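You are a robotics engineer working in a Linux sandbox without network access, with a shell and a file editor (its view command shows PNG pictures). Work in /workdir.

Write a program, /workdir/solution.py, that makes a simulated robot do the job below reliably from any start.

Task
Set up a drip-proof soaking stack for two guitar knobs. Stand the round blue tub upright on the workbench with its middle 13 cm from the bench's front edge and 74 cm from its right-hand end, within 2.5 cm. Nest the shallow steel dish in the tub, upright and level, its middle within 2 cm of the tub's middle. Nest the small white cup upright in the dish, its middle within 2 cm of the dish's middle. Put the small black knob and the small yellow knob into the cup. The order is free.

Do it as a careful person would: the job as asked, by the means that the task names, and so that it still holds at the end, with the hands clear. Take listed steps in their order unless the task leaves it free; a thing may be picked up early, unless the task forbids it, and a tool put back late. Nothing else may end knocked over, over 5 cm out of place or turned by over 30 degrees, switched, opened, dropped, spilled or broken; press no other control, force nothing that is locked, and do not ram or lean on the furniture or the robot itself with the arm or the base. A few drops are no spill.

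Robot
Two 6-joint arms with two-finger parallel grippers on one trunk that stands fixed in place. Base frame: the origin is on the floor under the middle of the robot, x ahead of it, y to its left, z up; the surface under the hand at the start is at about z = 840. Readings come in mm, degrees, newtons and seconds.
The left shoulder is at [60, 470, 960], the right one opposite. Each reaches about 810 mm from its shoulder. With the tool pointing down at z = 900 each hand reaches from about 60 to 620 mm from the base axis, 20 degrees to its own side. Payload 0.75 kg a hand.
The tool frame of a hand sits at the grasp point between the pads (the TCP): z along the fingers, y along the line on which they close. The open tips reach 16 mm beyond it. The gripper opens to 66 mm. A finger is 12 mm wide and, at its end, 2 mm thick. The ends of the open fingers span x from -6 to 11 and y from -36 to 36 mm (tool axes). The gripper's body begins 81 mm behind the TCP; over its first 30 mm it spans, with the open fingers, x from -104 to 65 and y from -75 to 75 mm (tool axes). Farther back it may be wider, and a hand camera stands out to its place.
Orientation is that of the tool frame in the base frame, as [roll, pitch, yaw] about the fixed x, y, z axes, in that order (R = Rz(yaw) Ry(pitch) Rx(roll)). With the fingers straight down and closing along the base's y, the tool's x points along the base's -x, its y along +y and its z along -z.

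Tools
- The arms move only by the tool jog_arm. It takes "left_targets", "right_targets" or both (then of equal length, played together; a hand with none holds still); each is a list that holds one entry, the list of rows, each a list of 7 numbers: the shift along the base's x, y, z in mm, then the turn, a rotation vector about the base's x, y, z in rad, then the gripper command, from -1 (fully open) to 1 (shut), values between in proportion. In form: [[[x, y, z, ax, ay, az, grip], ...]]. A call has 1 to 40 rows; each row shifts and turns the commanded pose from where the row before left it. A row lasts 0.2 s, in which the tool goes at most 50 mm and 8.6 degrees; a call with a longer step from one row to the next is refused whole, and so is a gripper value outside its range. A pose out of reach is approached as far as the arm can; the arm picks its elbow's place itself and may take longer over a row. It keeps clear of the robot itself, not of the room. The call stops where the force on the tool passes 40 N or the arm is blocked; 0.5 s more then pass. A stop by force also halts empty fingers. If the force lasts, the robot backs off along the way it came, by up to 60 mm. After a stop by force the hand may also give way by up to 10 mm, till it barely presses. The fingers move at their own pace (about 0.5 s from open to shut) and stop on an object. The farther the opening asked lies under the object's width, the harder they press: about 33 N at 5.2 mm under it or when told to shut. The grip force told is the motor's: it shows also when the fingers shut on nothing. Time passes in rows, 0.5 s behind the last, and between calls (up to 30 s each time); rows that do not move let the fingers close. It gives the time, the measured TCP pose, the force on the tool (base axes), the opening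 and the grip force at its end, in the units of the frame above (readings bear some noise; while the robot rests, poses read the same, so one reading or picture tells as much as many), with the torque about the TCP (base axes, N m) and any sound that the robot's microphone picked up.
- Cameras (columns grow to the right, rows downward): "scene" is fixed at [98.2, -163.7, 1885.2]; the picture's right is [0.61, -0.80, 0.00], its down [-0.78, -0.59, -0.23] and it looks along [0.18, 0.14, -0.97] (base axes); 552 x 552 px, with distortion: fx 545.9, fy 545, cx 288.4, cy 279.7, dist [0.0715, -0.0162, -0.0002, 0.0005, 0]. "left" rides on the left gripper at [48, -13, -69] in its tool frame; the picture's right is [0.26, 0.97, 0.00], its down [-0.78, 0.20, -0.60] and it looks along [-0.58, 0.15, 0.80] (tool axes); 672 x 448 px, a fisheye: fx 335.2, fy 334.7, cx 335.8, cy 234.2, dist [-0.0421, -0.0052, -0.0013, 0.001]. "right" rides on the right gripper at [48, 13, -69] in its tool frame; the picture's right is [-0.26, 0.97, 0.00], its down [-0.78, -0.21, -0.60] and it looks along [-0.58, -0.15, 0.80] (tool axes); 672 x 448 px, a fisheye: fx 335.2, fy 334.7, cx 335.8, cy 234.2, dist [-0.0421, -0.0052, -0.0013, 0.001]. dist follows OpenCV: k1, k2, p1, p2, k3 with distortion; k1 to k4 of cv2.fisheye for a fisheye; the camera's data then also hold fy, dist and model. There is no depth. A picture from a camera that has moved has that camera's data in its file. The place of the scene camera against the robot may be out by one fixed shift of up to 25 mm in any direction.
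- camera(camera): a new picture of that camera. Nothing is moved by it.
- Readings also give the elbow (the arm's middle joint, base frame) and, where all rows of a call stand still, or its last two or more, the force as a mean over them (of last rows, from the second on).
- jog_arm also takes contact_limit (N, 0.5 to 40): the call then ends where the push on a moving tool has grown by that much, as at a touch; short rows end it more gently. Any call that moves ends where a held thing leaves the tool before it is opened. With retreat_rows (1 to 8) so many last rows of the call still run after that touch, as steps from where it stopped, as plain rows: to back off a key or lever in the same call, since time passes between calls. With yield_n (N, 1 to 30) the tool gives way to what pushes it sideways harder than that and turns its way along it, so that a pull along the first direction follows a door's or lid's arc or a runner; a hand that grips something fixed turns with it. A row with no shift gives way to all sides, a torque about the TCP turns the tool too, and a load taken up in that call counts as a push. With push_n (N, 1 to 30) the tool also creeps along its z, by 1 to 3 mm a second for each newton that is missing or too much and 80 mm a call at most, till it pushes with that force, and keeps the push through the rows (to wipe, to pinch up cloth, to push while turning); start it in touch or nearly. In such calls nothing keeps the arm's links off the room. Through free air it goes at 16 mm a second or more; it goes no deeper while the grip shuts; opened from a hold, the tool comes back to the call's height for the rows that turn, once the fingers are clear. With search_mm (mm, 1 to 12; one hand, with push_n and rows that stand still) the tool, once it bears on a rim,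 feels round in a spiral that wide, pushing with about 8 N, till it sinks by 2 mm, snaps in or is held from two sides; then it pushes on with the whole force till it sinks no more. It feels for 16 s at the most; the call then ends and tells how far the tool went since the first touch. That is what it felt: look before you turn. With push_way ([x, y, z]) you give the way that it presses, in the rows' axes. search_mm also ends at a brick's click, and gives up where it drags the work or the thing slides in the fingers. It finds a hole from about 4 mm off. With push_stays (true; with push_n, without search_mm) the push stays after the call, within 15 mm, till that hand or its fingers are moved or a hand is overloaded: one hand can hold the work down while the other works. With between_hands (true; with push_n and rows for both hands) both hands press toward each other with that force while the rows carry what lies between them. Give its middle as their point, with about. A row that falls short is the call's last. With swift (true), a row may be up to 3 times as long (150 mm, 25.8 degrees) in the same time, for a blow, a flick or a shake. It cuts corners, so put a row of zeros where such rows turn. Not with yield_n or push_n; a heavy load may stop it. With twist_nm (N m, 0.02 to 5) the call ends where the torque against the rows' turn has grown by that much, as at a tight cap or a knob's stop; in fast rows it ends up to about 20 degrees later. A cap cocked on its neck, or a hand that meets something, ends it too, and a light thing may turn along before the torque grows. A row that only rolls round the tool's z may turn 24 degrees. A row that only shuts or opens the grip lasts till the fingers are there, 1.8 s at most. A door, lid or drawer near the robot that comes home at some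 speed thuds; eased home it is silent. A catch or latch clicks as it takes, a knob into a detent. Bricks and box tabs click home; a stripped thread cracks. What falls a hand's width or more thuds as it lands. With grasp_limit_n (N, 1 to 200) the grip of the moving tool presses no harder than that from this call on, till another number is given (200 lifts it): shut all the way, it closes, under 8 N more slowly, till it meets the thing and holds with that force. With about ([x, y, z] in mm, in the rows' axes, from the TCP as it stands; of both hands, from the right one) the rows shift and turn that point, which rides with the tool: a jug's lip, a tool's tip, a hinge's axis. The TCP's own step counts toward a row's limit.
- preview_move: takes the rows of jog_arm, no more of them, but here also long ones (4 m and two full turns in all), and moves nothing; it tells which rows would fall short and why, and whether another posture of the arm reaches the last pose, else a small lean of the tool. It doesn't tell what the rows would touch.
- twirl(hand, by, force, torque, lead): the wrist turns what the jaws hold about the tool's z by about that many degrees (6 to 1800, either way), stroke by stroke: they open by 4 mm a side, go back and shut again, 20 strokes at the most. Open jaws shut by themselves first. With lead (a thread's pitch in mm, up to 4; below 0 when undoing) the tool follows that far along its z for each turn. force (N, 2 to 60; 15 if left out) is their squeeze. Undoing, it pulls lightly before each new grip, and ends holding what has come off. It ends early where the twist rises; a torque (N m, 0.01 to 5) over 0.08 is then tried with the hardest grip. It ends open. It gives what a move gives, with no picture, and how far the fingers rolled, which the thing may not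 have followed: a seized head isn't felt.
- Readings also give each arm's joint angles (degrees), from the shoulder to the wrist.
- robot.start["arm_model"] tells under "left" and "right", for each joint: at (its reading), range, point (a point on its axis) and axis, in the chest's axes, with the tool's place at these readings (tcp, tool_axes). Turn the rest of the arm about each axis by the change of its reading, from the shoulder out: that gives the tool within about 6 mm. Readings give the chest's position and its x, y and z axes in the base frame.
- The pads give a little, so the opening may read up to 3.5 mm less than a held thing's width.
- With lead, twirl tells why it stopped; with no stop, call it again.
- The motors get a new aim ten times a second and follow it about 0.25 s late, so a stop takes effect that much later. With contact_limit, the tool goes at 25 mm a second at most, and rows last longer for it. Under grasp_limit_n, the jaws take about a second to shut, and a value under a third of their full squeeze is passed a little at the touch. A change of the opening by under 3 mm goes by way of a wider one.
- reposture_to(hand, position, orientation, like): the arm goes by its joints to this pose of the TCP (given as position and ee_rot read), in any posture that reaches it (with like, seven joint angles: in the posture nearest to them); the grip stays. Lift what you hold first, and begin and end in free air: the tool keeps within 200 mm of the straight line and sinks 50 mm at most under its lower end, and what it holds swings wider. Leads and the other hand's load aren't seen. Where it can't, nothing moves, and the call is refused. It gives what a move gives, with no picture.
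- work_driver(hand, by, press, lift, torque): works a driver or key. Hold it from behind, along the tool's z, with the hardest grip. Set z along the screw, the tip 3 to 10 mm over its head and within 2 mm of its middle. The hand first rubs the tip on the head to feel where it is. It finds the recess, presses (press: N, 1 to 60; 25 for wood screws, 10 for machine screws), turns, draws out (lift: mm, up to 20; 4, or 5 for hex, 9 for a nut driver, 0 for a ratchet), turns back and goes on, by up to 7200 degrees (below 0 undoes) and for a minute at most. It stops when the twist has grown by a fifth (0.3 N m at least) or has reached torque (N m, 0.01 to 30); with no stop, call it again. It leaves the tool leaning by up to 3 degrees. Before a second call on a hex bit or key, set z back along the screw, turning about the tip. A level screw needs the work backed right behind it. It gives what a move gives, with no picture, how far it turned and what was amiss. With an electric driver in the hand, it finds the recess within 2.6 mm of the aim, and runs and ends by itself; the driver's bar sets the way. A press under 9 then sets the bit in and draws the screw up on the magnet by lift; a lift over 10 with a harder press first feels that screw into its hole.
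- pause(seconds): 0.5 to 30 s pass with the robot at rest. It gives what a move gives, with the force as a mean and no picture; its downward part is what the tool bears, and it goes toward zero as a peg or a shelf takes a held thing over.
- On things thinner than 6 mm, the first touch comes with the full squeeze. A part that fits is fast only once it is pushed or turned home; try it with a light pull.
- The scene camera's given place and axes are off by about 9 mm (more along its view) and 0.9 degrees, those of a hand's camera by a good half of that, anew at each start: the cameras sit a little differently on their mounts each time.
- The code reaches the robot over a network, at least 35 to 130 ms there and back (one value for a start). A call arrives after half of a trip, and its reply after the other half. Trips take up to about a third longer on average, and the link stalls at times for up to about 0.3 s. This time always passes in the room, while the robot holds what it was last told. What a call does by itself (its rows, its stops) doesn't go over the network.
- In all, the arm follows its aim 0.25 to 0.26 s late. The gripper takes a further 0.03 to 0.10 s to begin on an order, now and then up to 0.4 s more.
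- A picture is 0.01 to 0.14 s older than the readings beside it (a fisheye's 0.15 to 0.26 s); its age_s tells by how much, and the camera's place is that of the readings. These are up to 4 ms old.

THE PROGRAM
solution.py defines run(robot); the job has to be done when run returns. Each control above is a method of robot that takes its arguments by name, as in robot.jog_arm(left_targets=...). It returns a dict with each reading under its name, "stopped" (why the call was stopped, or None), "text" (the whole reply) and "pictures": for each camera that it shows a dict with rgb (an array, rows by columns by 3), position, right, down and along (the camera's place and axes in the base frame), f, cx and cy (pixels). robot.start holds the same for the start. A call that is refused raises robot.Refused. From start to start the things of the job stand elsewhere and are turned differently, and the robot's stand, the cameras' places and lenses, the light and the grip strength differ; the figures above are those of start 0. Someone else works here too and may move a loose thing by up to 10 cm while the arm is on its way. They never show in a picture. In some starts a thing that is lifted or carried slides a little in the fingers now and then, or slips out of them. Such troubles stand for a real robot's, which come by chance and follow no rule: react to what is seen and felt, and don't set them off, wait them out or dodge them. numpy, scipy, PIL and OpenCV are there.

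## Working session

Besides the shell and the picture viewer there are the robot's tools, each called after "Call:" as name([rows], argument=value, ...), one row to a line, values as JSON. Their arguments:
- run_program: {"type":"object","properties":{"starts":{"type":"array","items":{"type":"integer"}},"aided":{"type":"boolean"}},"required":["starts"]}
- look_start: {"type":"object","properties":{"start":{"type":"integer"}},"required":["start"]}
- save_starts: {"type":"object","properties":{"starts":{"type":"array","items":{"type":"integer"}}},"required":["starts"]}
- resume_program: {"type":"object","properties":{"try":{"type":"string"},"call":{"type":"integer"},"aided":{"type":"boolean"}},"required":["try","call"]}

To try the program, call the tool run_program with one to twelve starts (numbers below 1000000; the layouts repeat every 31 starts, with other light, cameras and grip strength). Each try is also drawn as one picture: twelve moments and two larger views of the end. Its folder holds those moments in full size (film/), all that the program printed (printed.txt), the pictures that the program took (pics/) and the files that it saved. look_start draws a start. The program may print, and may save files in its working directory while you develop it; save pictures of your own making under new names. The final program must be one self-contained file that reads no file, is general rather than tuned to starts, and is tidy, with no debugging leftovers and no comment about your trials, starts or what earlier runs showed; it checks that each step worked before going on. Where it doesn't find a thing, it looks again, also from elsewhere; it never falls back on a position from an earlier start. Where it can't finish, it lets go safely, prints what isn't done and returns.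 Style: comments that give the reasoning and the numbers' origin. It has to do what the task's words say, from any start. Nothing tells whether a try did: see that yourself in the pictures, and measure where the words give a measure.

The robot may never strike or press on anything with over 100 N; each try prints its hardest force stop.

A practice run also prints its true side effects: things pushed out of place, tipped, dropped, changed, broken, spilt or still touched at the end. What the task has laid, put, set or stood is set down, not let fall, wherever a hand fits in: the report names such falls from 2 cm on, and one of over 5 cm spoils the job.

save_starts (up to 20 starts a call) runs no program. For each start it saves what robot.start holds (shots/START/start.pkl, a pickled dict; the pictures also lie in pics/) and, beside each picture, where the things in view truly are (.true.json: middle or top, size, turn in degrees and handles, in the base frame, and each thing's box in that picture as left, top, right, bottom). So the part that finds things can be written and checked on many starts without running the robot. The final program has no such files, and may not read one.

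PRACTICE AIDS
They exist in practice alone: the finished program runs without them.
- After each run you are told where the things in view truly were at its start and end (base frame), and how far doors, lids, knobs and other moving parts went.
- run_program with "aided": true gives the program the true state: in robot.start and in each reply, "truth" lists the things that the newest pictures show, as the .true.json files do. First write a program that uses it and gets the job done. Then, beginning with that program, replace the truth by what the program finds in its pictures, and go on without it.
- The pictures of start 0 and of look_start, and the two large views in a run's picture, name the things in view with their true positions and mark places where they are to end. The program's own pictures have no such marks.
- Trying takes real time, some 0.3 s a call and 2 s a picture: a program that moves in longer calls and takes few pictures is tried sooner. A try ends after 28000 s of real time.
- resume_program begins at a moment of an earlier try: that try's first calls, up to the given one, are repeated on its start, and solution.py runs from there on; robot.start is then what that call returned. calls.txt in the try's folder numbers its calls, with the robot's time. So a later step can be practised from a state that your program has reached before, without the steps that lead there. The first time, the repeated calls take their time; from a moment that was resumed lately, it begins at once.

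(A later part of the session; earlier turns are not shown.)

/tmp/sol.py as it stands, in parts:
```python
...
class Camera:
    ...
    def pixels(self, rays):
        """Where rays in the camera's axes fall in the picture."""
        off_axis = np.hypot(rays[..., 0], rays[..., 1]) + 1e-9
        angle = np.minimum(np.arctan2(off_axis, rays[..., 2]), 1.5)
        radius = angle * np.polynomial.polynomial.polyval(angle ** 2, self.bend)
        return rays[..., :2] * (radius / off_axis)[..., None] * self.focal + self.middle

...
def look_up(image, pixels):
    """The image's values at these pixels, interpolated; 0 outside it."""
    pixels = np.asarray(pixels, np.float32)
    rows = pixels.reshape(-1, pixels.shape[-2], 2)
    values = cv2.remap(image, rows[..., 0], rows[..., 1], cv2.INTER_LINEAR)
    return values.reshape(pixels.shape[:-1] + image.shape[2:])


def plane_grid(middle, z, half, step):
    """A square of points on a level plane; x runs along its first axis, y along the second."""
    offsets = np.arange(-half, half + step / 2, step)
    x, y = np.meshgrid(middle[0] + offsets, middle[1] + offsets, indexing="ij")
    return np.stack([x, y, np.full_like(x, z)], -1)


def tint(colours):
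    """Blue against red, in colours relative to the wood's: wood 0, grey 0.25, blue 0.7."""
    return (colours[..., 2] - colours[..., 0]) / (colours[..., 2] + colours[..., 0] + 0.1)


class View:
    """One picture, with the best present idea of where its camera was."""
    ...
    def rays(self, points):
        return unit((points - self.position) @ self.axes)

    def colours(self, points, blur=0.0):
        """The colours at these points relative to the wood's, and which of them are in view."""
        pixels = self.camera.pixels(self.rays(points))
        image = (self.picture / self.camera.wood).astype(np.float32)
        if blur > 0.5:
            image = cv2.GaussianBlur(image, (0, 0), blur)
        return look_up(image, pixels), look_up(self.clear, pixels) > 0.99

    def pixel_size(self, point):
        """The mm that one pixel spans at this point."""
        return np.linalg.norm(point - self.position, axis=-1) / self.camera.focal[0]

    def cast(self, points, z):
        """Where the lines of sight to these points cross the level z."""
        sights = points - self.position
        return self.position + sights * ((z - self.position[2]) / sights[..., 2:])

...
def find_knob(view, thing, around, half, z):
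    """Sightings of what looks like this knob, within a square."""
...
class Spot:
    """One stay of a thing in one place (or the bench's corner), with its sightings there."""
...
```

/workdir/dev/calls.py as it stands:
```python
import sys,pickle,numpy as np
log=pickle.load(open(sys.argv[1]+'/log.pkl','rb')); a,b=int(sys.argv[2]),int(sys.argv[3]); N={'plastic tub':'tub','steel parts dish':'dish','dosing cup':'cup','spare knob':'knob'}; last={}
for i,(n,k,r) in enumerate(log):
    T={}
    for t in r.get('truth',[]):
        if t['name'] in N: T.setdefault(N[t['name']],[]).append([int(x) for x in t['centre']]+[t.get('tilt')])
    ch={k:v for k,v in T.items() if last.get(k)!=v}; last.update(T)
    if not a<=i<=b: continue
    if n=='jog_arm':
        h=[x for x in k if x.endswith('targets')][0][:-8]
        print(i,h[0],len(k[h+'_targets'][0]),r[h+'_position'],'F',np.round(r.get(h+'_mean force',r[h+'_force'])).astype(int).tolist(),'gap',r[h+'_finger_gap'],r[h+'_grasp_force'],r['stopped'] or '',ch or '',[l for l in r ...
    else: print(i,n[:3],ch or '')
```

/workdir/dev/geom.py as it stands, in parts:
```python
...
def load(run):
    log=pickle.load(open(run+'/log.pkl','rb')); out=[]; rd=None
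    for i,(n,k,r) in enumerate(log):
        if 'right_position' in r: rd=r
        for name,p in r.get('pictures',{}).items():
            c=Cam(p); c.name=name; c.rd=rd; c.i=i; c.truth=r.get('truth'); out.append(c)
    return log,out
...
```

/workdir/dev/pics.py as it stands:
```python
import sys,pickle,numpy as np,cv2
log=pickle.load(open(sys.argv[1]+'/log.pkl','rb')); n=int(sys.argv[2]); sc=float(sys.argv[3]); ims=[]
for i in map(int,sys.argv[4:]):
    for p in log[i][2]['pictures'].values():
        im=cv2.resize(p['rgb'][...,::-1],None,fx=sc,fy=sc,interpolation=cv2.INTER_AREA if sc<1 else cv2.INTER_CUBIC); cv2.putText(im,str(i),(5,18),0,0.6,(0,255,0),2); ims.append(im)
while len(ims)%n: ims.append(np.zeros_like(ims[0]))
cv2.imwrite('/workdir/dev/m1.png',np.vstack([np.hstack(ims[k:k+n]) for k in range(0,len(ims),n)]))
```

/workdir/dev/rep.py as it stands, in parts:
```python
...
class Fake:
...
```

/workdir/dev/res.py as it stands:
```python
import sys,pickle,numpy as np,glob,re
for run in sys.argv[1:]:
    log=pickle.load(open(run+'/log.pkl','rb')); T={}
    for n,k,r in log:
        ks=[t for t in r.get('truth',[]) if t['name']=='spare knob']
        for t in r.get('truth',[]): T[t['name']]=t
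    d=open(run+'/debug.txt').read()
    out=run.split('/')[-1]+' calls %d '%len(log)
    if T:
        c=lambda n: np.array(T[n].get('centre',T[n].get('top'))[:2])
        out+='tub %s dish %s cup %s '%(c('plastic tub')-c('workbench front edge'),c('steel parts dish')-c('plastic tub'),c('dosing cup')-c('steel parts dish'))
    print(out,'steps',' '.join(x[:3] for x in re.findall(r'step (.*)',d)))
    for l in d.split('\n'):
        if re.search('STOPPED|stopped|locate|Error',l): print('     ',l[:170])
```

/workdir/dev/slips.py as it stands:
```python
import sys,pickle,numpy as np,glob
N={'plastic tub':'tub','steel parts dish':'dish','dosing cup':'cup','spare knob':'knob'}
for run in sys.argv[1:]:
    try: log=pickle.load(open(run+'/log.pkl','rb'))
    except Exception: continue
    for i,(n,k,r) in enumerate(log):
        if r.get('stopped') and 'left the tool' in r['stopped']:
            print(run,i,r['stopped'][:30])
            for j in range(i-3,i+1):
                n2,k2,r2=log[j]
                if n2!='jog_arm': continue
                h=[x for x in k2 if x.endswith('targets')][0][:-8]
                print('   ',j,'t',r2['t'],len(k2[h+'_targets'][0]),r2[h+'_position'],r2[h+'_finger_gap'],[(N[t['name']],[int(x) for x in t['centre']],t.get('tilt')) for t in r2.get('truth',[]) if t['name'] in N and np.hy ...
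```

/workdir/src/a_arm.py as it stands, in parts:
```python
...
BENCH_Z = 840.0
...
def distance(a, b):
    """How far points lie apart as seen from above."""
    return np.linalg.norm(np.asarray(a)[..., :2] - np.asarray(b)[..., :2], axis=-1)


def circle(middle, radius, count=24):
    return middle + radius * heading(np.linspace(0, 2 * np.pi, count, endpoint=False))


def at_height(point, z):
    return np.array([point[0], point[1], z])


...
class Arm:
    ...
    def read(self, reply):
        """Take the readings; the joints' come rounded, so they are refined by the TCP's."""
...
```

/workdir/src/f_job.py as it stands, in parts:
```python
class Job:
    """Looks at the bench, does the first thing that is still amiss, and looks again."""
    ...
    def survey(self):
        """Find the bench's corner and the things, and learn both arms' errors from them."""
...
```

```bash
cd /workdir && python3 dev/res.py runs/014_* | cut -c1-150; python3 dev/slips.py runs/014_* | cut -c1-250; echo; grep -v "reject\| move \|see tub\|see dish" runs/014_start112/debug.txt | cut -c1-150 | head -70
```

```text
014_start112 calls 230 tub [-6. -6.] dish [-1. -1.] cup [ 0. -1.]  steps tub bla bla yel dis dis dis dis cup cup cup cup cup cup
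       43 STOPPED the black knob has been moved
       68 STOPPED the yellow knob is not where it was
       69 locate yellow knob [ 306.3 -402.3  840. ]
       89 STOPPED forced drop
       89 locate dish [ 350.7 -268.4  840. ]
      102 STOPPED forced drop
      102 locate dish [ 340.4 -276.7  840. ]
      115 STOPPED forced drop
      115 locate dish [ 333.  -285.1  840. ]
      146 STOPPED forced drop
      146 locate cup [ 272.6 -204.5  840. ]
      160 STOPPED forced drop
      160 locate cup [ 271.7 -202.9  840. ]
      174 STOPPED forced drop
      175 locate cup [ 275.7 -205.7  840. ]
      189 STOPPED forced drop
      189 locate cup [ 274.5 -203.4  840. ]
      203 STOPPED forced drop
      203 locate cup [ 274.  -204.8  840. ]
014_start113 calls 282 tub [ 1. -1.] dish [ 0. -3.] cup [ -88. -217.]  steps tub tub yel dis dis dis dis dis dis dis cup cup cup cup
       20 locate black knob None
       43 STOPPED the black knob was not found
       43 locate black knob None
       66 STOPPED the black knob was not found
       78 STOPPED something lies under the tub
       83 STOPPED something lies under the tub
       87 STOPPED something lies under the tub
       90 locate tub [332.4 115.8 840. ]
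      146 STOPPED forced drop
      147 locate dish [ 351.1 -254.1  840. ]
      160 STOPPED forced drop
      160 locate dish [ 336.3 -265.8  840. ]
      165 STOPPED the dish has been moved
      169 STOPPED the dish has been moved
      181 STOPPED forced drop
      181 locate dish [ 291.7 -355.7  840. ]
      194 [stopped: stopped in row 6 (right hand): the held thing left the tool; the commanded pose is now the measured one]
      194 STOPPED the right hand was stopped: stopped in row 6 (right hand): the held thing left the tool; the commanded pose is now the measured one
      196 locate dish [ 319.2 -312.7  840. ]
      230 STOPPED forced drop
      230 locate cup [ 238.2 -242.1  840. ]
      245 STOPPED forced drop
      245 locate cup [ 238.5 -241.1  840. ]
      262 STOPPED forced drop
      263 locate cup [ 243.6 -242.6  840. ]
      278 STOPPED forced drop
014_start114 calls 244 tub [-2. -3.] dish [1. 0.] cup [ -29. -236.]  steps tub bla yel dis dis dis dis dis dis cup
       95 STOPPED forced drop
       95 locate dish [ 338.  -316.3  840. ]
      104 STOPPED the fingers closed on nothing where the dish was
      107 locate dish [ 364.  -302.6  840. ]
      120 STOPPED forced drop
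      120 locate dish [ 293.9 -399.4  840. ]
      135 STOPPED forced drop
      135 locate dish [ 276.6 -403.5  840. ]
      148 [stopped: stopped in row 7 (right hand): the held thing left the tool; the commanded pose is now the measured one]
      148 STOPPED the right hand was stopped: stopped in row 7 (right hand): the held thing left the tool; the commanded pose is now the measured one
      150 locate dish [ 308.7 -305.5  840. ]
      186 STOPPED forced drop
      186 locate cup [ 228.3 -327.8  840. ]
      213 STOPPED the cup was not found
      213 locate cup [ 228.3 -327.8  840. ]
      241 STOPPED the cup was not found
014_start115 calls 252 tub [4. 2.] dish [-3. -3.] cup [-2.  1.]  steps tub tub bla yel dis dis dis dis cup cup cup cup cup cup
       29 STOPPED the fingers closed on nothing where the tub was
       32 locate tub [411.6 198.1 840. ]
      109 STOPPED forced drop
      109 locate dish [ 396.7 -268.3  840. ]
      122 STOPPED forced drop
      122 locate dish [ 384.9 -285.5  840. ]
      135 STOPPED forced drop
      135 locate dish [ 361.  -289.6  840. ]
      166 STOPPED forced drop
      166 locate cup [ 319.  -237.2  840. ]
      180 STOPPED forced drop
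      180 locate cup [ 321.4 -237.8  840. ]
      194 STOPPED forced drop
      195 locate cup [ 322.7 -235.4  840. ]
      209 STOPPED forced drop
      209 locate cup [ 321.3 -235.4  840. ]
      225 STOPPED forced drop
      225 locate cup [ 322.2 -234.6  840. ]
runs/014_start113 194 stopped in row 6 (right hand):
    191 t 502.4 3 [273.7, -364.8, 868.8] 5.6 [('dish', [320, -351, 852], 1), ('cup', [241, -245, 868], 0), ('knob', [241, -245, 850], 0), ('knob', [212, -313, 846], 0)] []
    192 t 504.7 8 [275.5, -363.9, 887.7] 3.1 [('dish', [321, -353, 861], 14), ('cup', [241, -245, 868], 0), ('knob', [241, -245, 850], 0), ('knob', [212, -313, 846], 0)] []
    193 t 507.5 10 [271.9, -363.2, 985.3] 2.0 [('dish', [318, -355, 943], 20), ('cup', [241, -245, 868], 0), ('knob', [241, -245, 850], 0), ('knob', [212, -313, 846], 0)] []
    194 t 509.2 21 [278.3, -326.9, 984.5] 0.1 [('dish', [341, -338, 853], 1), ('cup', [241, -245, 868], 0), ('knob', [241, -245, 850], 0), ('knob', [212, -313, 846], 0)] []
runs/014_start114 148 stopped in row 7 (right hand):
    145 t 357.5 3 [269.0, -402.1, 865.6] 6.4 [('dish', [315, -396, 852], 0), ('cup', [232, -331, 868], 0), ('knob', [225, -327, 863], 0), ('knob', [230, -329, 850], 0)] []
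    146 t 359.5 7 [268.7, -405.4, 887.0] 2.9 [('dish', [312, -400, 861], 15), ('cup', [232, -331, 868], 0), ('knob', [225, -327, 863], 0), ('knob', [230, -329, 850], 0)] []
    147 t 362.4 10 [267.6, -407.5, 986.3] 2.1 [('dish', [311, -399, 945], 19), ('cup', [232, -331, 868], 0), ('knob', [225, -327, 863], 0), ('knob', [230, -329, 850], 0)] []
    148 t 364.5 16 [271.2, -322.0, 989.4] 0.0 [('dish', [303, -324, 852], 0), ('cup', [229, -331, 868], 0), ('knob', [224, -327, 863], 0), ('knob', [228, -329, 850], 0)] []

 20 survey [324.4 -22.5 840. ] [('tub', (array([342.2, 285.8]), 'llll')), ('dis', (array([ 389.5, -242.7]), 'rrrrr')), ('cup', (array([ 270.7, -205.9]
 20 step tub
 20 plan tub [(22.5, 'left', -33), (21.5, 'left', -33)]
 26 pick tub miss [ 1.   0.1 -0.9]
 27 gap 2.0
 31 put tub miss [0.7 0.5 0.6]
 38   new spot tub was [324.4 -22.5 840. ]
 40   see cup [ 271.3 -206.3  840. ] [0.94, 1.0, 1.0, 1.01]
 40   see black knob [ 251.9 -417.9  840. ] [0.06, 0.96, 1.0, 301.25, 0.69, 1.0, 1.0]
 40   see yellow knob [ 306.2 -400.6  840. ] [0.1, 0.98, 0.85, 300.0, 0.7, 1.0, 1.0]
 40 step black knob
 40 plan black knob [(22.5, 'right', 15), (19.9, 'right', 75), (18.9, 'right', -45)]
 43   see black knob [ 306.3 -404.8  840. ] [0.09, 0.91, 0.82, 146.75, 0.71, 1.0, 1.0]
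 43   new spot black knob was [ 252.  -418.2  840. ]
 43   see yellow knob [ 306.2 -402.7  840. ] [0.08, 0.96, 0.99, 339.5, 0.75, 1.0, 1.0]
 43 STOPPED the black knob has been moved
 44 step black knob
 44 plan black knob [(15.8, 'right', 95), (14.8, 'right', 95), (13.7, 'right', 75)]
 47   see black knob [ 307.2 -404.4  840. ] [0.11, 0.95, 0.83, 125.75, 0.28, 1.0, 1.0]
 47   see yellow knob [ 306.5 -402.6  840. ] [0.09, 0.98, 1.01, 268.75, 0.34, 1.0, 1.0]
 50 pick black knob miss [ 0.  -0.2  0.2]
 51 gap 20.9
 56   see cup [ 271.5 -206.1  840. ] [0.95, 1.0, 1.0, 1.0]
 59 put black knob miss [-0.8 -0.3  0.4]
 65   see cup [ 270.8 -205.8  840. ] [0.93, 1.0, 1.0, 1.0]
 65    in cup black knob 14 area 308.75 of 1253.25
 65 step yellow knob
 65 plan yellow knob [(22.5, 'right', 15), (21.5, 'right', 15), (19.5, 'right', 55)]
 68 STOPPED the yellow knob is not where it was
 69 locate yellow knob [ 306.3 -402.3  840. ]
 71   see cup [ 270.9 -204.6  840. ] [0.87, 0.96, 0.79, 1.02]
 71    in cup yellow knob 0 area 0.0 of 367.75
 73   see cup [ 270.9 -204.5  840. ] [0.82, 0.94, 1.0, 1.02]
 78   see cup [ 270.7 -206.1  840. ] [0.93, 1.0, 1.0, 1.0]
 78    in cup yellow knob 13 area 135.75 of 1253.25
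 78 step dish
 78 plan dish [(15.4, 'right', 35), (14.4, 'right', 35)]
 81   see cup [ 270.8 -203.4  840. ] [0.63, 0.71, 0.72, 0.94]
 84 pick dish miss [ 0.1 -0.3  0.7]
 85 gap 6.4
 89 FORCED drop dish
 89 STOPPED forced drop
 89 locate dish [ 350.7 -268.4  840. ]
 91   new spot dish was None
 91   see cup [ 270.6 -205.4  840. ] [0.89, 0.99, 1.0, 1.0]
 91 step dish
 91 plan dish [(15.4, 'right', 35), (14.4, 'right', 35)]
 97 pick dish miss [ 0.3 -0.8  0. ]
 98 gap 6.3
102 FORCED drop dish
102 STOPPED forced drop
102 locate dish [ 340.4 -276.7  840. ]
104   new spot dish was None
104   see cup [ 270.6 -205.2  840. ] [0.89, 0.97, 0.85, 1.01]
104 step dish
104 plan dish [(15.4, 'right', 34), (14.4, 'right', 34)]
110 pick dish miss [ 0.3 -0.1  0.7]
111 gap 5.4
115 FORCED drop dish
115 STOPPED forced drop
115 locate dish [ 333.  -285.1  840. ]
117   new spot dish was None
117   see cup [ 270.6 -205.2  840. ] [0.89, 0.98, 0.71, 1.01]
117 step dish
117 plan dish [(15.4, 'right', 34), (14.4, 'right', 34)]
123 pick dish miss [0.8 0.4 0.3]
124 gap 5.4
128   see cup [ 269.4 -208.1  840. ] [0.89, 0.92, 0.69, 0.95]
131 put dish miss [1.5 3.5 6.6]
136 step cup
```

```bash
cd /workdir/dev && python3 pics.py ../runs/014_start112 2 1 43 47 65 78
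```

```text
(no output)
```

View /workdir/dev/m1.png

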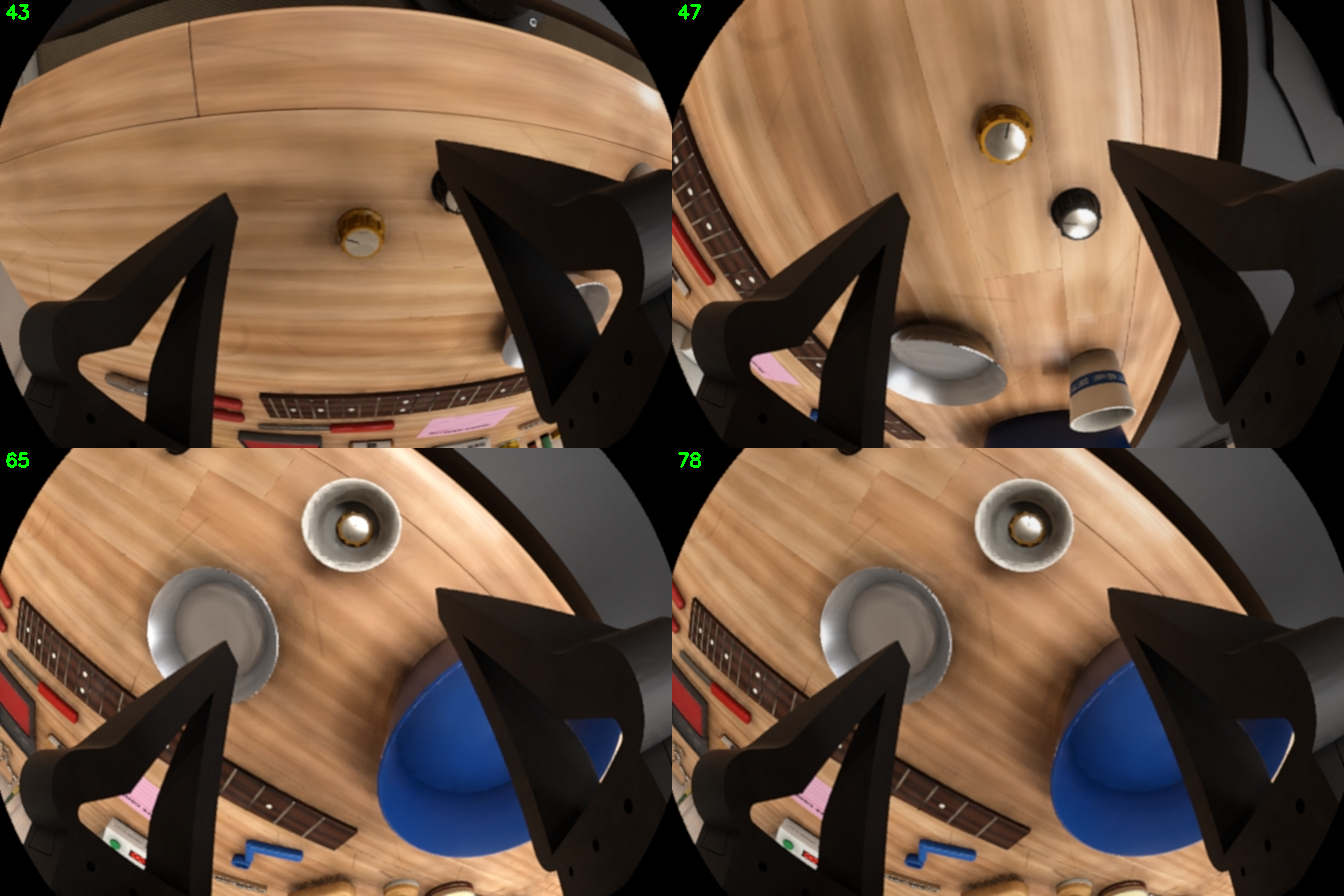

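```bash
cd /workdir && cat dev/rep.py; grep -v " move \|see tub\|see dish\|see cup" runs/014_start113/debug.txt | cut -c1-250 | head -40;  python3 dev/calls.py runs/014_start113 70 92 | cut -c1-170; cd dev; python3 pics.py ../runs/014_start113 3 0.67 2 4 6 8 23 25
```

```text
"""Replays a logged run through the present source (the calls must match in kind)."""
import sys,pickle,glob,numpy as np
np.set_printoptions(precision=1,suppress=True,linewidth=200)
exec(''.join(open(f).read() for f in sorted(glob.glob('/workdir/src/*.py'))))
class End(Exception): pass
class Fake:
    class Refused(Exception): pass
    def __init__(s,run,upto=10**9):
        s.log=pickle.load(open(run+'/log.pkl','rb')); s.start=s.log[0][2]; s.i=0; s.upto=upto; s.T={}
    def __getattr__(s,name):
        def call(**k):
            s.i+=1
            if s.i>=len(s.log) or s.i>s.upto or s.log[s.i][0]!=name: raise End(s.i)
            for t in s.log[s.i][2].get('truth',[]): s.T[t['name']]=t
            return s.log[s.i][2]
        return call
def replay_job(run,upto=10**9):
    rb=Fake(run,upto); job=Job(rb)
    try: job.work()
    except End as e: pass
    return rb,job
 20 reject tub [327.  109.9 911. ] [0.71, 0.47, 1.0, 1.01]
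 20 reject dish [ 391.1 -202.5  863. ] [0.52, 0.51, 1.0, 1.02]
 20 reject dish [ 82.2 422.8 863. ] [0.52, 0.43, 0.65, 0.93]
 20 reject dish [526.3 152.4 863. ] [0.53, 0.68, 0.47, 0.87]
 20 reject dish [551.3 166.6 863. ] [0.56, 0.51, 0.71, 1.01]
 20 reject cup [ 238.9 -253.4  895. ] [0.44, 0.56, 0.54, 0.95]
 20 reject cup [638.9  96.4 895. ] [0.61, 0.5, 1.0, 1.02]
 20 reject cup [506.2 169.8 895. ] [0.55, 0.76, 0.58, 1.29]
 20 reject dish [527.9 170.4 863. ] [0.52, 0.69, 0.49, 0.88]
 20 reject dish [539.5 191.8 863. ] [0.5, 0.53, 0.71, 0.94]
 20 reject cup [649.9 119.8 895. ] [0.57, 0.46, 1.0, 1.04]
 20 reject cup [508.2 185.2 895. ] [0.53, 1.0, 0.54, 1.32]
 20 survey [322.3 -22.8 840. ] [('tub', (array([328.2, 124.9]), 'lll')), ('dis', (array([ 389.7, -224.7]), 'rrrrrl')), ('cup', (array([ 236.7, -243.4]), 'rrrr')), ('bla', None), ('yel', (array([ 314. , -410.9]), 'rrrr'))]
 20 locate black knob None
 22    in cup black knob 6 area 221.75 of 1253.25
 22   see yellow knob [ 313.2 -409.7  840. ] [0.07, 0.94, 0.99, 392.0, 0.9, 1.0, 1.0]
 24    in cup black knob 7 area 200.75 of 509.0
 24   see yellow knob [ 314.2 -408.6  840. ] [0.04, 0.95, 0.9, 404.75, 1.06, 1.0, 1.0]
 26    in cup black knob 8 area 242.75 of 689.5
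 28   see yellow knob [ 314.7 -411.7  840. ] [0.01, 0.98, 1.0, 180.75, 0.24, 1.0, 1.0]
 30    in cup black knob 6 area 170.75 of 1111.25
 30   see yellow knob [ 313.9 -410.9  840. ] [0.09, 0.98, 0.96, 300.5, 0.45, 1.0, 1.0]
 32   see yellow knob [ 313.4 -412.3  840. ] [0.07, 0.94, 0.9, 284.75, 0.74, 1.0, 1.0]
 43 STOPPED the black knob was not found
 43 locate black knob None
 45    in cup black knob 6 area 219.75 of 1253.25
 45   see yellow knob [ 313.7 -410.4  840. ] [0.07, 0.95, 0.99, 386.25, 0.91, 1.0, 1.0]
 47    in cup black knob 8 area 320.0 of 706.75
 47   see yellow knob [ 313.8 -408.8  840. ] [0.13, 0.97, 0.91, 343.5, 0.85, 1.0, 1.0]
 49    in cup black knob 6 area 108.25 of 674.5
 51 reject dish [ 387.  -245.8  863. ] [0.5, 0.28, 1.0, 0.98]
 51   see yellow knob [ 313.4 -412.2  840. ] [0.05, 0.97, 0.96, 245.0, 0.45, 1.0, 1.0]
 53    in cup black knob 0 area 0.0 of 208.5
 53   see yellow knob [ 313.1 -411.1  840. ] [0.09, 0.98, 0.95, 266.25, 0.34, 1.0, 1.0]
 66 STOPPED the black knob was not found
 66 step tub
 66 plan tub [(19.5, 'right', 66), (18.5, 'right', 66), (22.5, 'left', -52), (21.5, 'left', -52)]
 73 pick tub miss [-0.1  0.7  0.2]
 74 gap 3.0
 78 put tub miss [ 3.  -6.9 18.2]
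70 l 3 [299.4, 155.9, 993.4] F [-7, 10, -3] gap 40.1 0.1   
71 l 10 [267.6, 205.4, 938.2] F [8, -12, 0] gap 40.1 0.0   
72 l 10 [271.7, 198.1, 898.7] F [2, 0, 7] gap 40.1 0.1   
73 l 3 [273.5, 198.6, 898.1] F [-8, 8, -1] gap 40.1 0.2   
74 l 3 [274.3, 198.2, 898.2] F [-7, 9, 0] gap 3.0 33.2  {'tub': [[341, 132, 878, 2]]} 
75 l 7 [271.6, 199.3, 916.3] F [2, -1, -10] gap 3.0 33.4  {'tub': [[337, 132, 896, 1]]} 
76 l 5 [270.5, 199.0, 933.1] F [2, 0, -12] gap 3.0 32.7  {'tub': [[337, 132, 912, 1]]} 
77 l 14 [281.6, 58.9, 934.2] F [-7, 14, -3] gap 2.3 33.5  {'tub': [[340, -20, 894, 3]]} 
78 l 11 [282.9, 53.2, 916.6] F [3, -4, 26] gap 2.3 33.3  {'tub': [[342, -26, 880, 4]]} 
79 l 3 [282.8, 53.1, 916.5] F [3, -3, 25] gap 2.3 33.0  {'tub': [[342, -27, 881, 4]]} 
80 l 5 [279.0, 59.1, 918.2] F [-1, 3, -9] gap 2.5 32.8  {'tub': [[338, -20, 880, 2]]} 
81 l 14 [272.3, 196.9, 929.0] F [9, -13, -3] gap 2.5 32.7  {'tub': [[344, 129, 889, 2]]} 
82 l 3 [273.6, 199.1, 932.3] F [8, -12, -4] gap 2.5 33.1  {'tub': [[346, 132, 893, 2]]} 
83 l 11 [277.8, 192.7, 916.1] F [-3, 4, 30] gap 2.2 32.9  {'tub': [[351, 124, 882, 5]]} 
84 l 3 [277.7, 192.6, 916.0] F [-3, 4, 29] gap 2.2 33.6  {'tub': [[351, 123, 882, 5]]} 
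85 l 5 [273.2, 198.0, 917.5] F [-1, 1, -9] gap 2.3 32.6  {'tub': [[346, 130, 879, 3]]} 
86 l 5 [273.2, 198.2, 930.9] F [2, 0, -11] gap 2.3 33.0  {'tub': [[346, 131, 892, 2]]} 
87 l 10 [277.7, 191.0, 916.0] F [-1, 0, 32] gap 2.3 32.7  {'tub': [[350, 122, 882, 5]]} 
88 l 3 [277.7, 190.9, 915.9] F [-1, 0, 31] gap 2.3 33.2  {'tub': [[350, 121, 882, 5]]} 
89 l 3 [278.0, 190.5, 916.5] F [3, -4, 3] gap 30.3 0.1  {'tub': [[351, 121, 875, 0]]} 
90 l 6 [271.8, 199.1, 944.5] F [0, -2, -10] gap 30.3 0.1   
91 l 5 [272.2, 199.1, 962.8] F [1, -1, -10] gap 66.2 0.1   
92 l 21 [274.7, 125.0, 1095.2] F [-8, 13, -9] gap 66.2 0.0   
```

View /workdir/dev/m1.png

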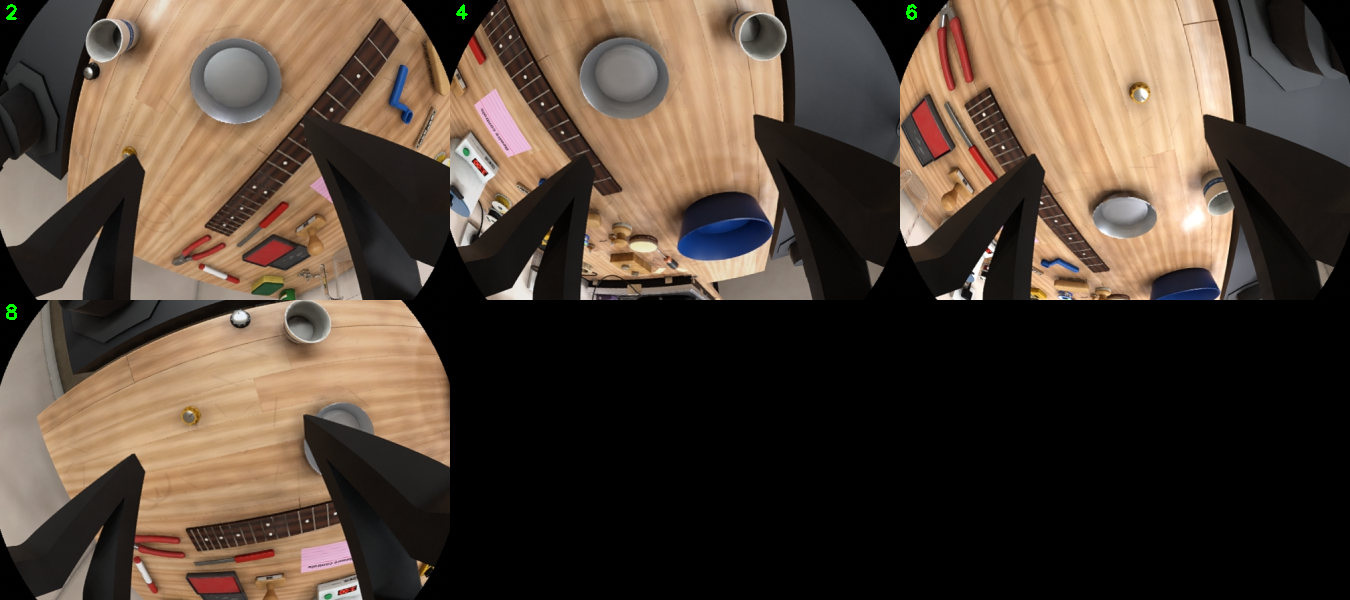

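```bash
cd /workdir && cat > dev/mkset.py <<'E'
"""Calibrates each logged run by its survey and stores the state, so that views can be rebuilt."""
import sys,os
exec(open('/workdir/dev/rep.py').read())
for run in sys.argv[1:]:
    out='/workdir/dev/cache/cal_%s.pkl'%run.rstrip('/').split('/')[-1]
    if os.path.exists(out): continue
    rb=Fake(run); job=Job(rb)
    try: job.survey()
    except (End,Stopped) as e: print(run,'fail',e); continue
    pickle.dump(dict(errors={a.name:a.errors for a in job.arms},place={a.name:job.cameras[a].place for a in job.arms},wood={a.name:job.cameras[a].wood for a in job.arms},corner=job.corner.values),open(out,'wb'))
E
cat > dev/vs.py <<'E'
exec(open('/workdir/dev/rep.py').read())
import os
def views(run):
    """yields (job, call index, view, truth list of that picture, last known truth)"""
    p='/workdir/dev/cache/cal_%s.pkl'%run.rstrip('/').split('/')[-1]
    if not os.path.exists(p): return
    cal=pickle.load(open(p,'rb')); rb=Fake(run); job=Job(rb)
    for a in job.arms: a.errors[:]=cal['errors'][a.name]; job.cameras[a].place=cal['place'][a.name]; job.cameras[a].wood=cal['wood'][a.name]
    job.corner=Spot([cal['corner'][0],cal['corner'][1],BENCH_Z]); job.corner.values[:]=cal['corner']
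    for i,(n,k,r) in enumerate(rb.log):
        if n=='camera':
            a=job.right if k['camera']=='right' else job.left; a.read(r)
            yield job,i,View(job.cameras[a],r['pictures'][a.name]),r.get('truth',[])
E
export OMP_NUM_THREADS=1 OPENBLAS_NUM_THREADS=1; (python3 dev/mkset.py runs/010_* runs/011_* > dev/r1.txt 2>&1 &) ; time python3 dev/mkset.py runs/012_* runs/013_* runs/014_*; cat dev/r1.txt; ls dev/cache | grep -c cal_; python3 -c "
import pickle
l=pickle.load(open('runs/014_start113/log.pkl','rb'))
print([t for t in l[2][2]['truth'] if t['name']=='spare knob'])"
```

```text
Still running in the background as job /tmp/bash_jobs.1000/bb695026f2ad (pid 4882).
```

```bash
cat /tmp/bash_jobs.1000/bb695026f2ad/stdout /tmp/bash_jobs.1000/bb695026f2ad/stderr; cd /workdir; ls dev/cache | grep -c cal_; pgrep -f mkset; du -sh runs; df -h /workdir | tail -1
```

```text
40
[{'name': 'spare knob', 'centre': [317.0, -412.0, 846.0], 'size': [22.0, 22.0, 13.0], 'yaw': 26.0, 'tilt': 0, 'foot_top_z': [840.0, 853.0]}, {'name': 'spare knob', 'centre': [212.0, -313.0, 846.0], 'size': [22.0, 22.0, 13.0], 'yaw': 87.0, 'tilt': 0, 'foot_top_z': [840.0, 853.0]}]

real	12m10.973s
user	11m37.339s
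sys	0m17.609s
40
3.7G	runs
/dev/vda        252G  5.3G   76G   7% /
```

```bash
cd /workdir && cat > dev/kset.py <<'E'
exec(open('/workdir/dev/vs.py').read())
out=[]
for run in sorted(glob.glob('/workdir/runs/01[0-4]_*')):
    for job,i,v,T in views(run):
        cups=[t for t in T if t['name']=='dosing cup']
        for t in T:
            if t['name']!='spare knob': continue
            c=np.array(t['centre'],float)
            if c[2]>847: continue
            slant=distance(c,v.position)/(v.position[2]-846)
            if slant>1.1: continue
            g=plane_grid(c,853,30,0.5); col,seen=v.colours(g)
            inner=distance(g,c)<14
            if seen[inner].mean()<0.3: continue
            out.append(dict(run=run[-16:].split('/')[-1],i=i,c=c,col=col.astype(np.float16),seen=seen,eye=v.position,slant=slant,vis=seen[inner].mean(),corner=job.corner.values.copy(),px=v.pixel_size(c),tilt=t['tilt']))
pickle.dump(out,open('/workdir/dev/cache/kset.pkl','wb')); print(len(out))
E
export OMP_NUM_THREADS=1 OPENBLAS_NUM_THREADS=1; time python3 dev/kset.py; cat > dev/kshow.py <<'E'
import pickle,numpy as np,cv2
S=pickle.load(open('/workdir/dev/cache/kset.pkl','rb')); rng=np.random.default_rng(0)
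ims=[]
for k in rng.choice(len(S),140,replace=False):
    s=S[k]; im=np.clip(s['col'].astype(np.float32)*[200,160,120],0,255)*(0.5+0.5*s['seen'][...,None]); ims.append(cv2.resize(im[15:-15,15:-15,::-1].astype(np.uint8),(90,90)))
cv2.imwrite('/workdir/dev/m1.png',np.vstack([np.hstack(ims[k:k+14]) for k in range(0,140,14)]))
E
python3 dev/kshow.py
```

```text
Traceback (most recent call last):
  File "/workdir/dev/kset.py", line 4, in <module>
    for job,i,v,T in views(run):
                     ~~~~~^^^^^
  File "<string>", line 12, in views
  File "<string>", line 94, in read
KeyError: 'right_joint angles'

real	0m1.649s
user	0m1.133s
sys	0m0.421s
Traceback (most recent call last):
  File "/workdir/dev/kshow.py", line 2, in <module>
    S=pickle.load(open('/workdir/dev/cache/kset.pkl','rb')); rng=np.random.default_rng(0)
                  ~~~~^^^^^^^^^^^^^^^^^^^^^^^^^^^^^^^^^^^^
FileNotFoundError: [Errno 2] No such file or directory: '/workdir/dev/cache/kset.pkl'
```

View /workdir/dev/m1.png

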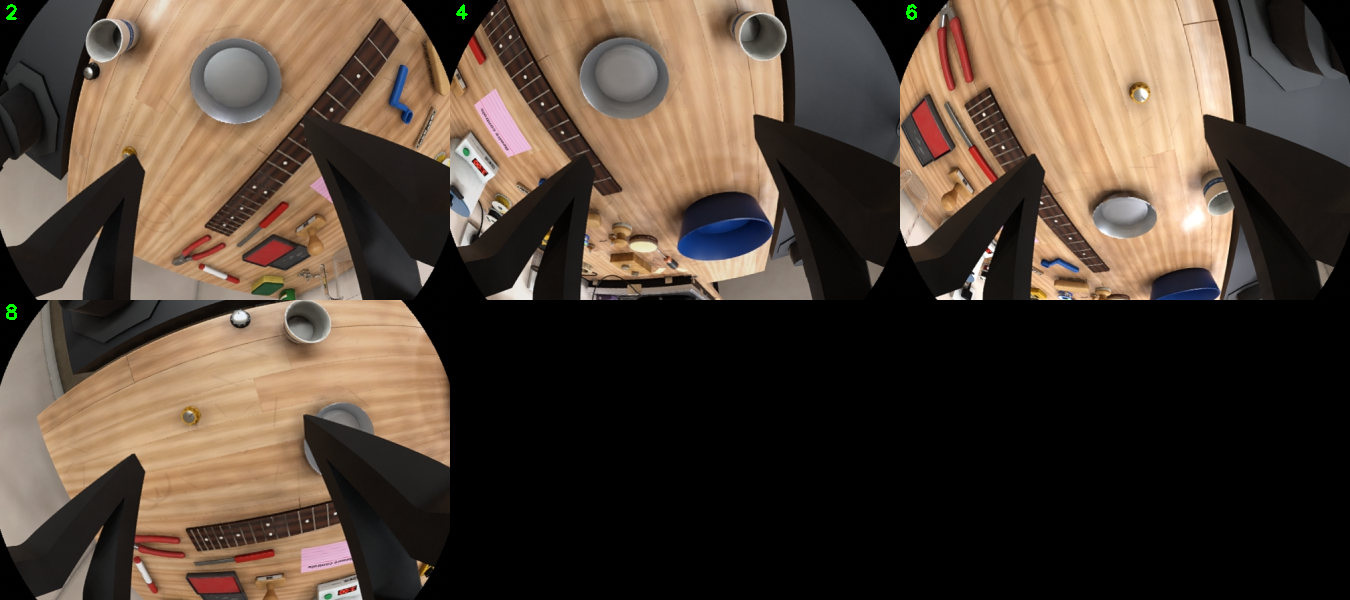

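```bash
cd /workdir && python3 - <<'E'
p='dev/vs.py'; s=open(p).read()
s=s.replace("""        if n=='camera':
            a=job.right if k['camera']=='right' else job.left; a.read(r)
""","""        if n=='jog_arm': last[job.right if 'right_targets' in k else job.left]=r
        if n=='camera':
            a=job.right if k['camera']=='right' else job.left; a.read(last[a])
""").replace("    for i,(n,k,r) in enumerate(rb.log):","    last={a:rb.start for a in job.arms}\n    for i,(n,k,r) in enumerate(rb.log):")
open(p,'w').write(s)
E
export OMP_NUM_THREADS=1 OPENBLAS_NUM_THREADS=1; time python3 dev/kset.py && python3 dev/kshow.py
```

```text
667
real	0m29.090s
user	0m26.444s
sys	0m2.208s
```

View /workdir/dev/m1.png

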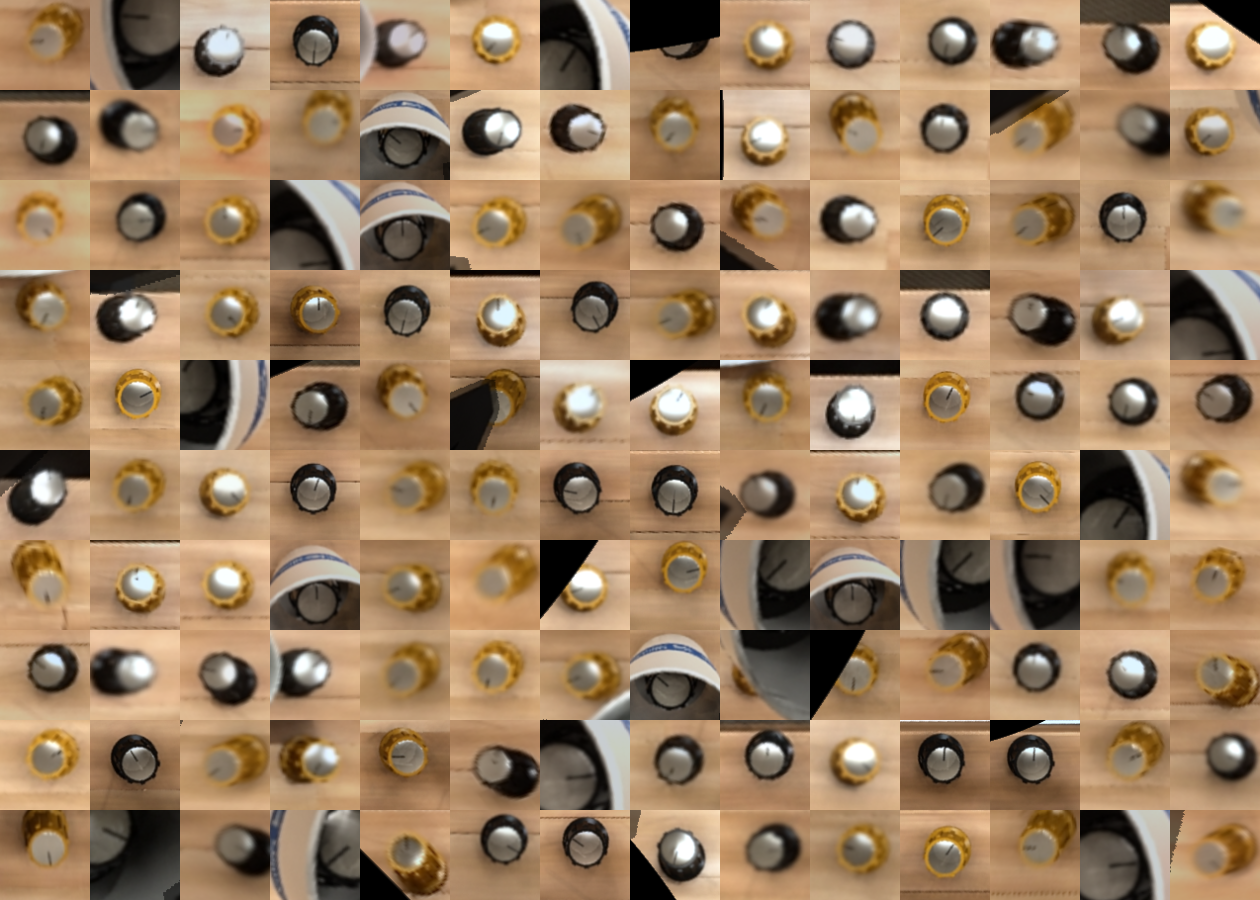

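```bash
cd /workdir && cat > dev/newknob.py <<'E'
def ramp(values, low, high):
    return np.clip((values - low) / (high - low), 0, 1)


def spread(image, kernel):
    return cv2.filter2D(image.astype(np.float32), -1, kernel.astype(np.float32),
                        borderType=cv2.BORDER_CONSTANT)


def knob_colours(colours, ground):
    """How surely colours are a knob's black plastic, its yellow plastic or its metal cap."""
    colder = tint(colours) - tint(ground)
    yellow = ramp(-colder, 0.08, 0.2)
    black = ramp(-colours.max(-1) / ground.max(), -0.6, -0.35) * (1 - yellow)
    return {"black knob": black, "yellow knob": yellow, "cap": ramp(colder, 0.03, 0.11)}


def measure_knob2(view, thing, near, z):
    step = 0.5
    grid = plane_grid(near, z + thing.height / 2, 32, step)
    colours, seen = view.colours(grid)
    if seen.mean() < 0.4:
        return None
    shares = knob_colours(colours, np.median(colours[seen], 0))
    knob = np.max(list(shares.values()), 0) * seen
    # The outline of a knob at the grid's middle: how far each point's line of sight misses it.
    middle = at_height(near, z)
    beyond = np.min([distance(view.cast(grid[18:-18, 18:-18], z + height), middle) - thing.radius(height)
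                     for height in np.linspace(0, thing.height, 5)], 0)
    body, band = beyond < 0, (beyond > 0.5) & (beyond < 4)
    filled, spilled = (spread(knob, zone) / (spread(seen, zone) + 1) for zone in (body, band))
    score = (filled - spilled) * (distance(grid, near) < 9) * (spread(seen, body) > 0.8 * body.sum())
    best = np.unravel_index(score.argmax(), score.shape)
    own, other = [spread(shares[name] * seen, body)[best] / body.sum() for name in
                  sorted(("black knob", "yellow knob"), key=lambda name: name != thing.name)]
    cap = spread(shares['cap'] * (1-shares['black knob'])* seen, body)[best] / body.sum()
    return grid[best], (score[best], filled[best], spilled[best], own, other, cap)


def cands(view, thing, around, half, z):
    step = 1.5
    grid = plane_grid(around, z + thing.height / 2, half + 21, step)
    colours, seen = view.colours(grid)
    shares = knob_colours(colours, np.ones(3))
    radius = step * np.hypot(*np.mgrid[-14:15, -14:15])
    disc, ring = radius < 13, (radius > 16) & (radius < 21)
    own = shares[thing.name] * seen
    score = spread(own, disc / disc.sum()) - spread(own, ring / ring.sum())
    score *= distance(grid, view.position) < 1.1 * (view.position[2] - z)
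    score *= np.abs(grid - around)[..., :2].max(2) <= half
    peaks = (score > 0.1) & (score == cv2.dilate(score, np.ones((13, 13), np.uint8)))
    order = np.argsort(-score[peaks])
    return grid[peaks][order], score[peaks][order]
E
cat > dev/keval.py <<'E'
exec(open('/workdir/dev/vs.py').read()); exec(open('/workdir/dev/newknob.py').read())
import time
out=[]; runs=sorted(glob.glob('/workdir/runs/01[1-4]_*'))[int(sys.argv[1])::2]
for run in runs:
    K=[]
    for job,i,v,T in views(run):
        if i>75: break
        ks=[np.array(t['centre'],float) for t in T if t['name']=='spare knob']
        for knob in job.knobs:
            knob.rim,knob.foot=10.5,11.75
            half=1.1*(v.position[2]-840); t0=time.process_time()
            C,sc=cands(v,knob,v.position,half,840.); res=[]
            for c,s in zip(C,sc):
                if not -15<c[0]-job.corner.values[0]<370: continue
                m=measure_knob2(v,knob,c,840.)
                if m: res.append((m[0],m[1],s))
            t1=time.process_time(); old=[s.where for s in find_knob(v,knob,v.position,half,840.)]
            vis=[look_up(v.clear,v.camera.pixels(v.rays(circle(k,12)))).mean() for k in ks]
            out.append(dict(run=run.split('/')[-1],i=i,name=knob.name,ks=ks,vis=vis,res=res,old=old,eye=v.position,t=(t1-t0,time.process_time()-t1),cups=[t['centre'] for t in T if t['name']=='dosing cup']))
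pickle.dump(out,open('/workdir/dev/cache/keval%s.pkl'%sys.argv[1],'wb'))
E
export OMP_NUM_THREADS=1 OPENBLAS_NUM_THREADS=1; (python3 dev/keval.py 0 &); time python3 dev/keval.py 1; sleep 20; ls -la dev/cache/keval*
```

```text
Still running in the background as job /tmp/bash_jobs.1000/c0882c921faf (pid 5022).
```

```bash
cd /workdir && cat > dev/kev2.py <<'E'
import pickle,numpy as np
np.set_printoptions(precision=2,suppress=True,linewidth=200)
O=pickle.load(open('dev/cache/keval0.pkl','rb'))+pickle.load(open('dev/cache/keval1.pkl','rb'))
print('time new/old',np.mean([o['t'] for o in O],0))
d=lambda a,b:np.hypot(*(np.array(a)[:2]-np.array(b)[:2]))
# colour of true knobs by vote
vote={}
for o in O:
    for k in o['ks']:
        for p,f,s in o['res']:
            if d(p,k)<8: vote.setdefault((o['run'],tuple(k)),{}).setdefault(o['name'],[]).append(f[3])
col={k:max(v,key=lambda n:sum(v[n])) for k,v in vote.items()}
TP,FP,miss=[],[],[]
for o in O:
    mine=[(k,v) for k,v in zip(o['ks'],o['vis']) if col.get((o['run'],tuple(k)))==o['name'] and k[2]<847 and d(k,o['eye'])<1.05*(o['eye'][2]-840)]
    for k,v in mine:
        r=[(p,f,s) for p,f,s in o['res'] if d(p,k)<8]; ol=[p for p in o['old'] if d(p,k)<8]
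        if r: TP.append(dict(o=o,k=k,v=v,p=r[0][0],f=np.r_[r[0][1],r[0][2]],old=ol[0] if ol else None))
        elif v>0.9: miss.append((o['run'],o['i'],o['name'],k,bool(ol)))
    for p,f,s in o['res']:
        if not any(d(p,k)<8 and col.get((o['run'],tuple(k)))==o['name'] for k in o['ks']) and not any(d(p,c)<40 for c in o['cups']): FP.append(dict(o=o,p=p,f=np.r_[f,s]))
if __name__=='__main__':
  print(len(TP),len(FP),'no candidate',miss)
  for name in ('black knob','yellow knob'):
    F=np.array([t['f'] for t in TP if t['o']['name']==name and t['v']>0.95]); print(name,len(F),'old found',sum(t['old'] is not None for t in TP if t['o']['name']==name and t['v']>0.95),'\n score filled spilled own other cap cand\n',np.percentile(F,[0,1,5,50,95,100],axis=0))
    G=sorted([t for t in FP if t['o']['name']==name and t['f'][3]>t['f'][4]],key=lambda t:-t['f'][0])
    for t in G[:10]: print('  FP',t['o']['run'],t['o']['i'],t['p'][:2].round(),t['f'])
    print('  old FP',sum(1 for o in O if o['name']==name for p in o['old'] if not any(d(p,k)<8 and col.get((o['run'],tuple(k)))==name for k in o['ks'])and not any(d(p,c)<40 for c in o['cups'])))
E
echo ok
```

```text
ok
```

```bash
cd /workdir; pgrep -f keval; ls -la dev/cache/keval*; sleep 30; python3 dev/kev2.py
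```

```text
-rw-r--r-- 1 agent agent 1629571 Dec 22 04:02 dev/cache/keval1.pklTraceback (most recent call last):
  File "/workdir/dev/kev2.py", line 3, in <module>
    O=pickle.load(open('dev/cache/keval0.pkl','rb'))+pickle.load(open('dev/cache/keval1.pkl','rb'))
                  ~~~~^^^^^^^^^^^^^^^^^^^^^^^^^^^^^
FileNotFoundError: [Errno 2] No such file or directory: 'dev/cache/keval0.pkl'
```

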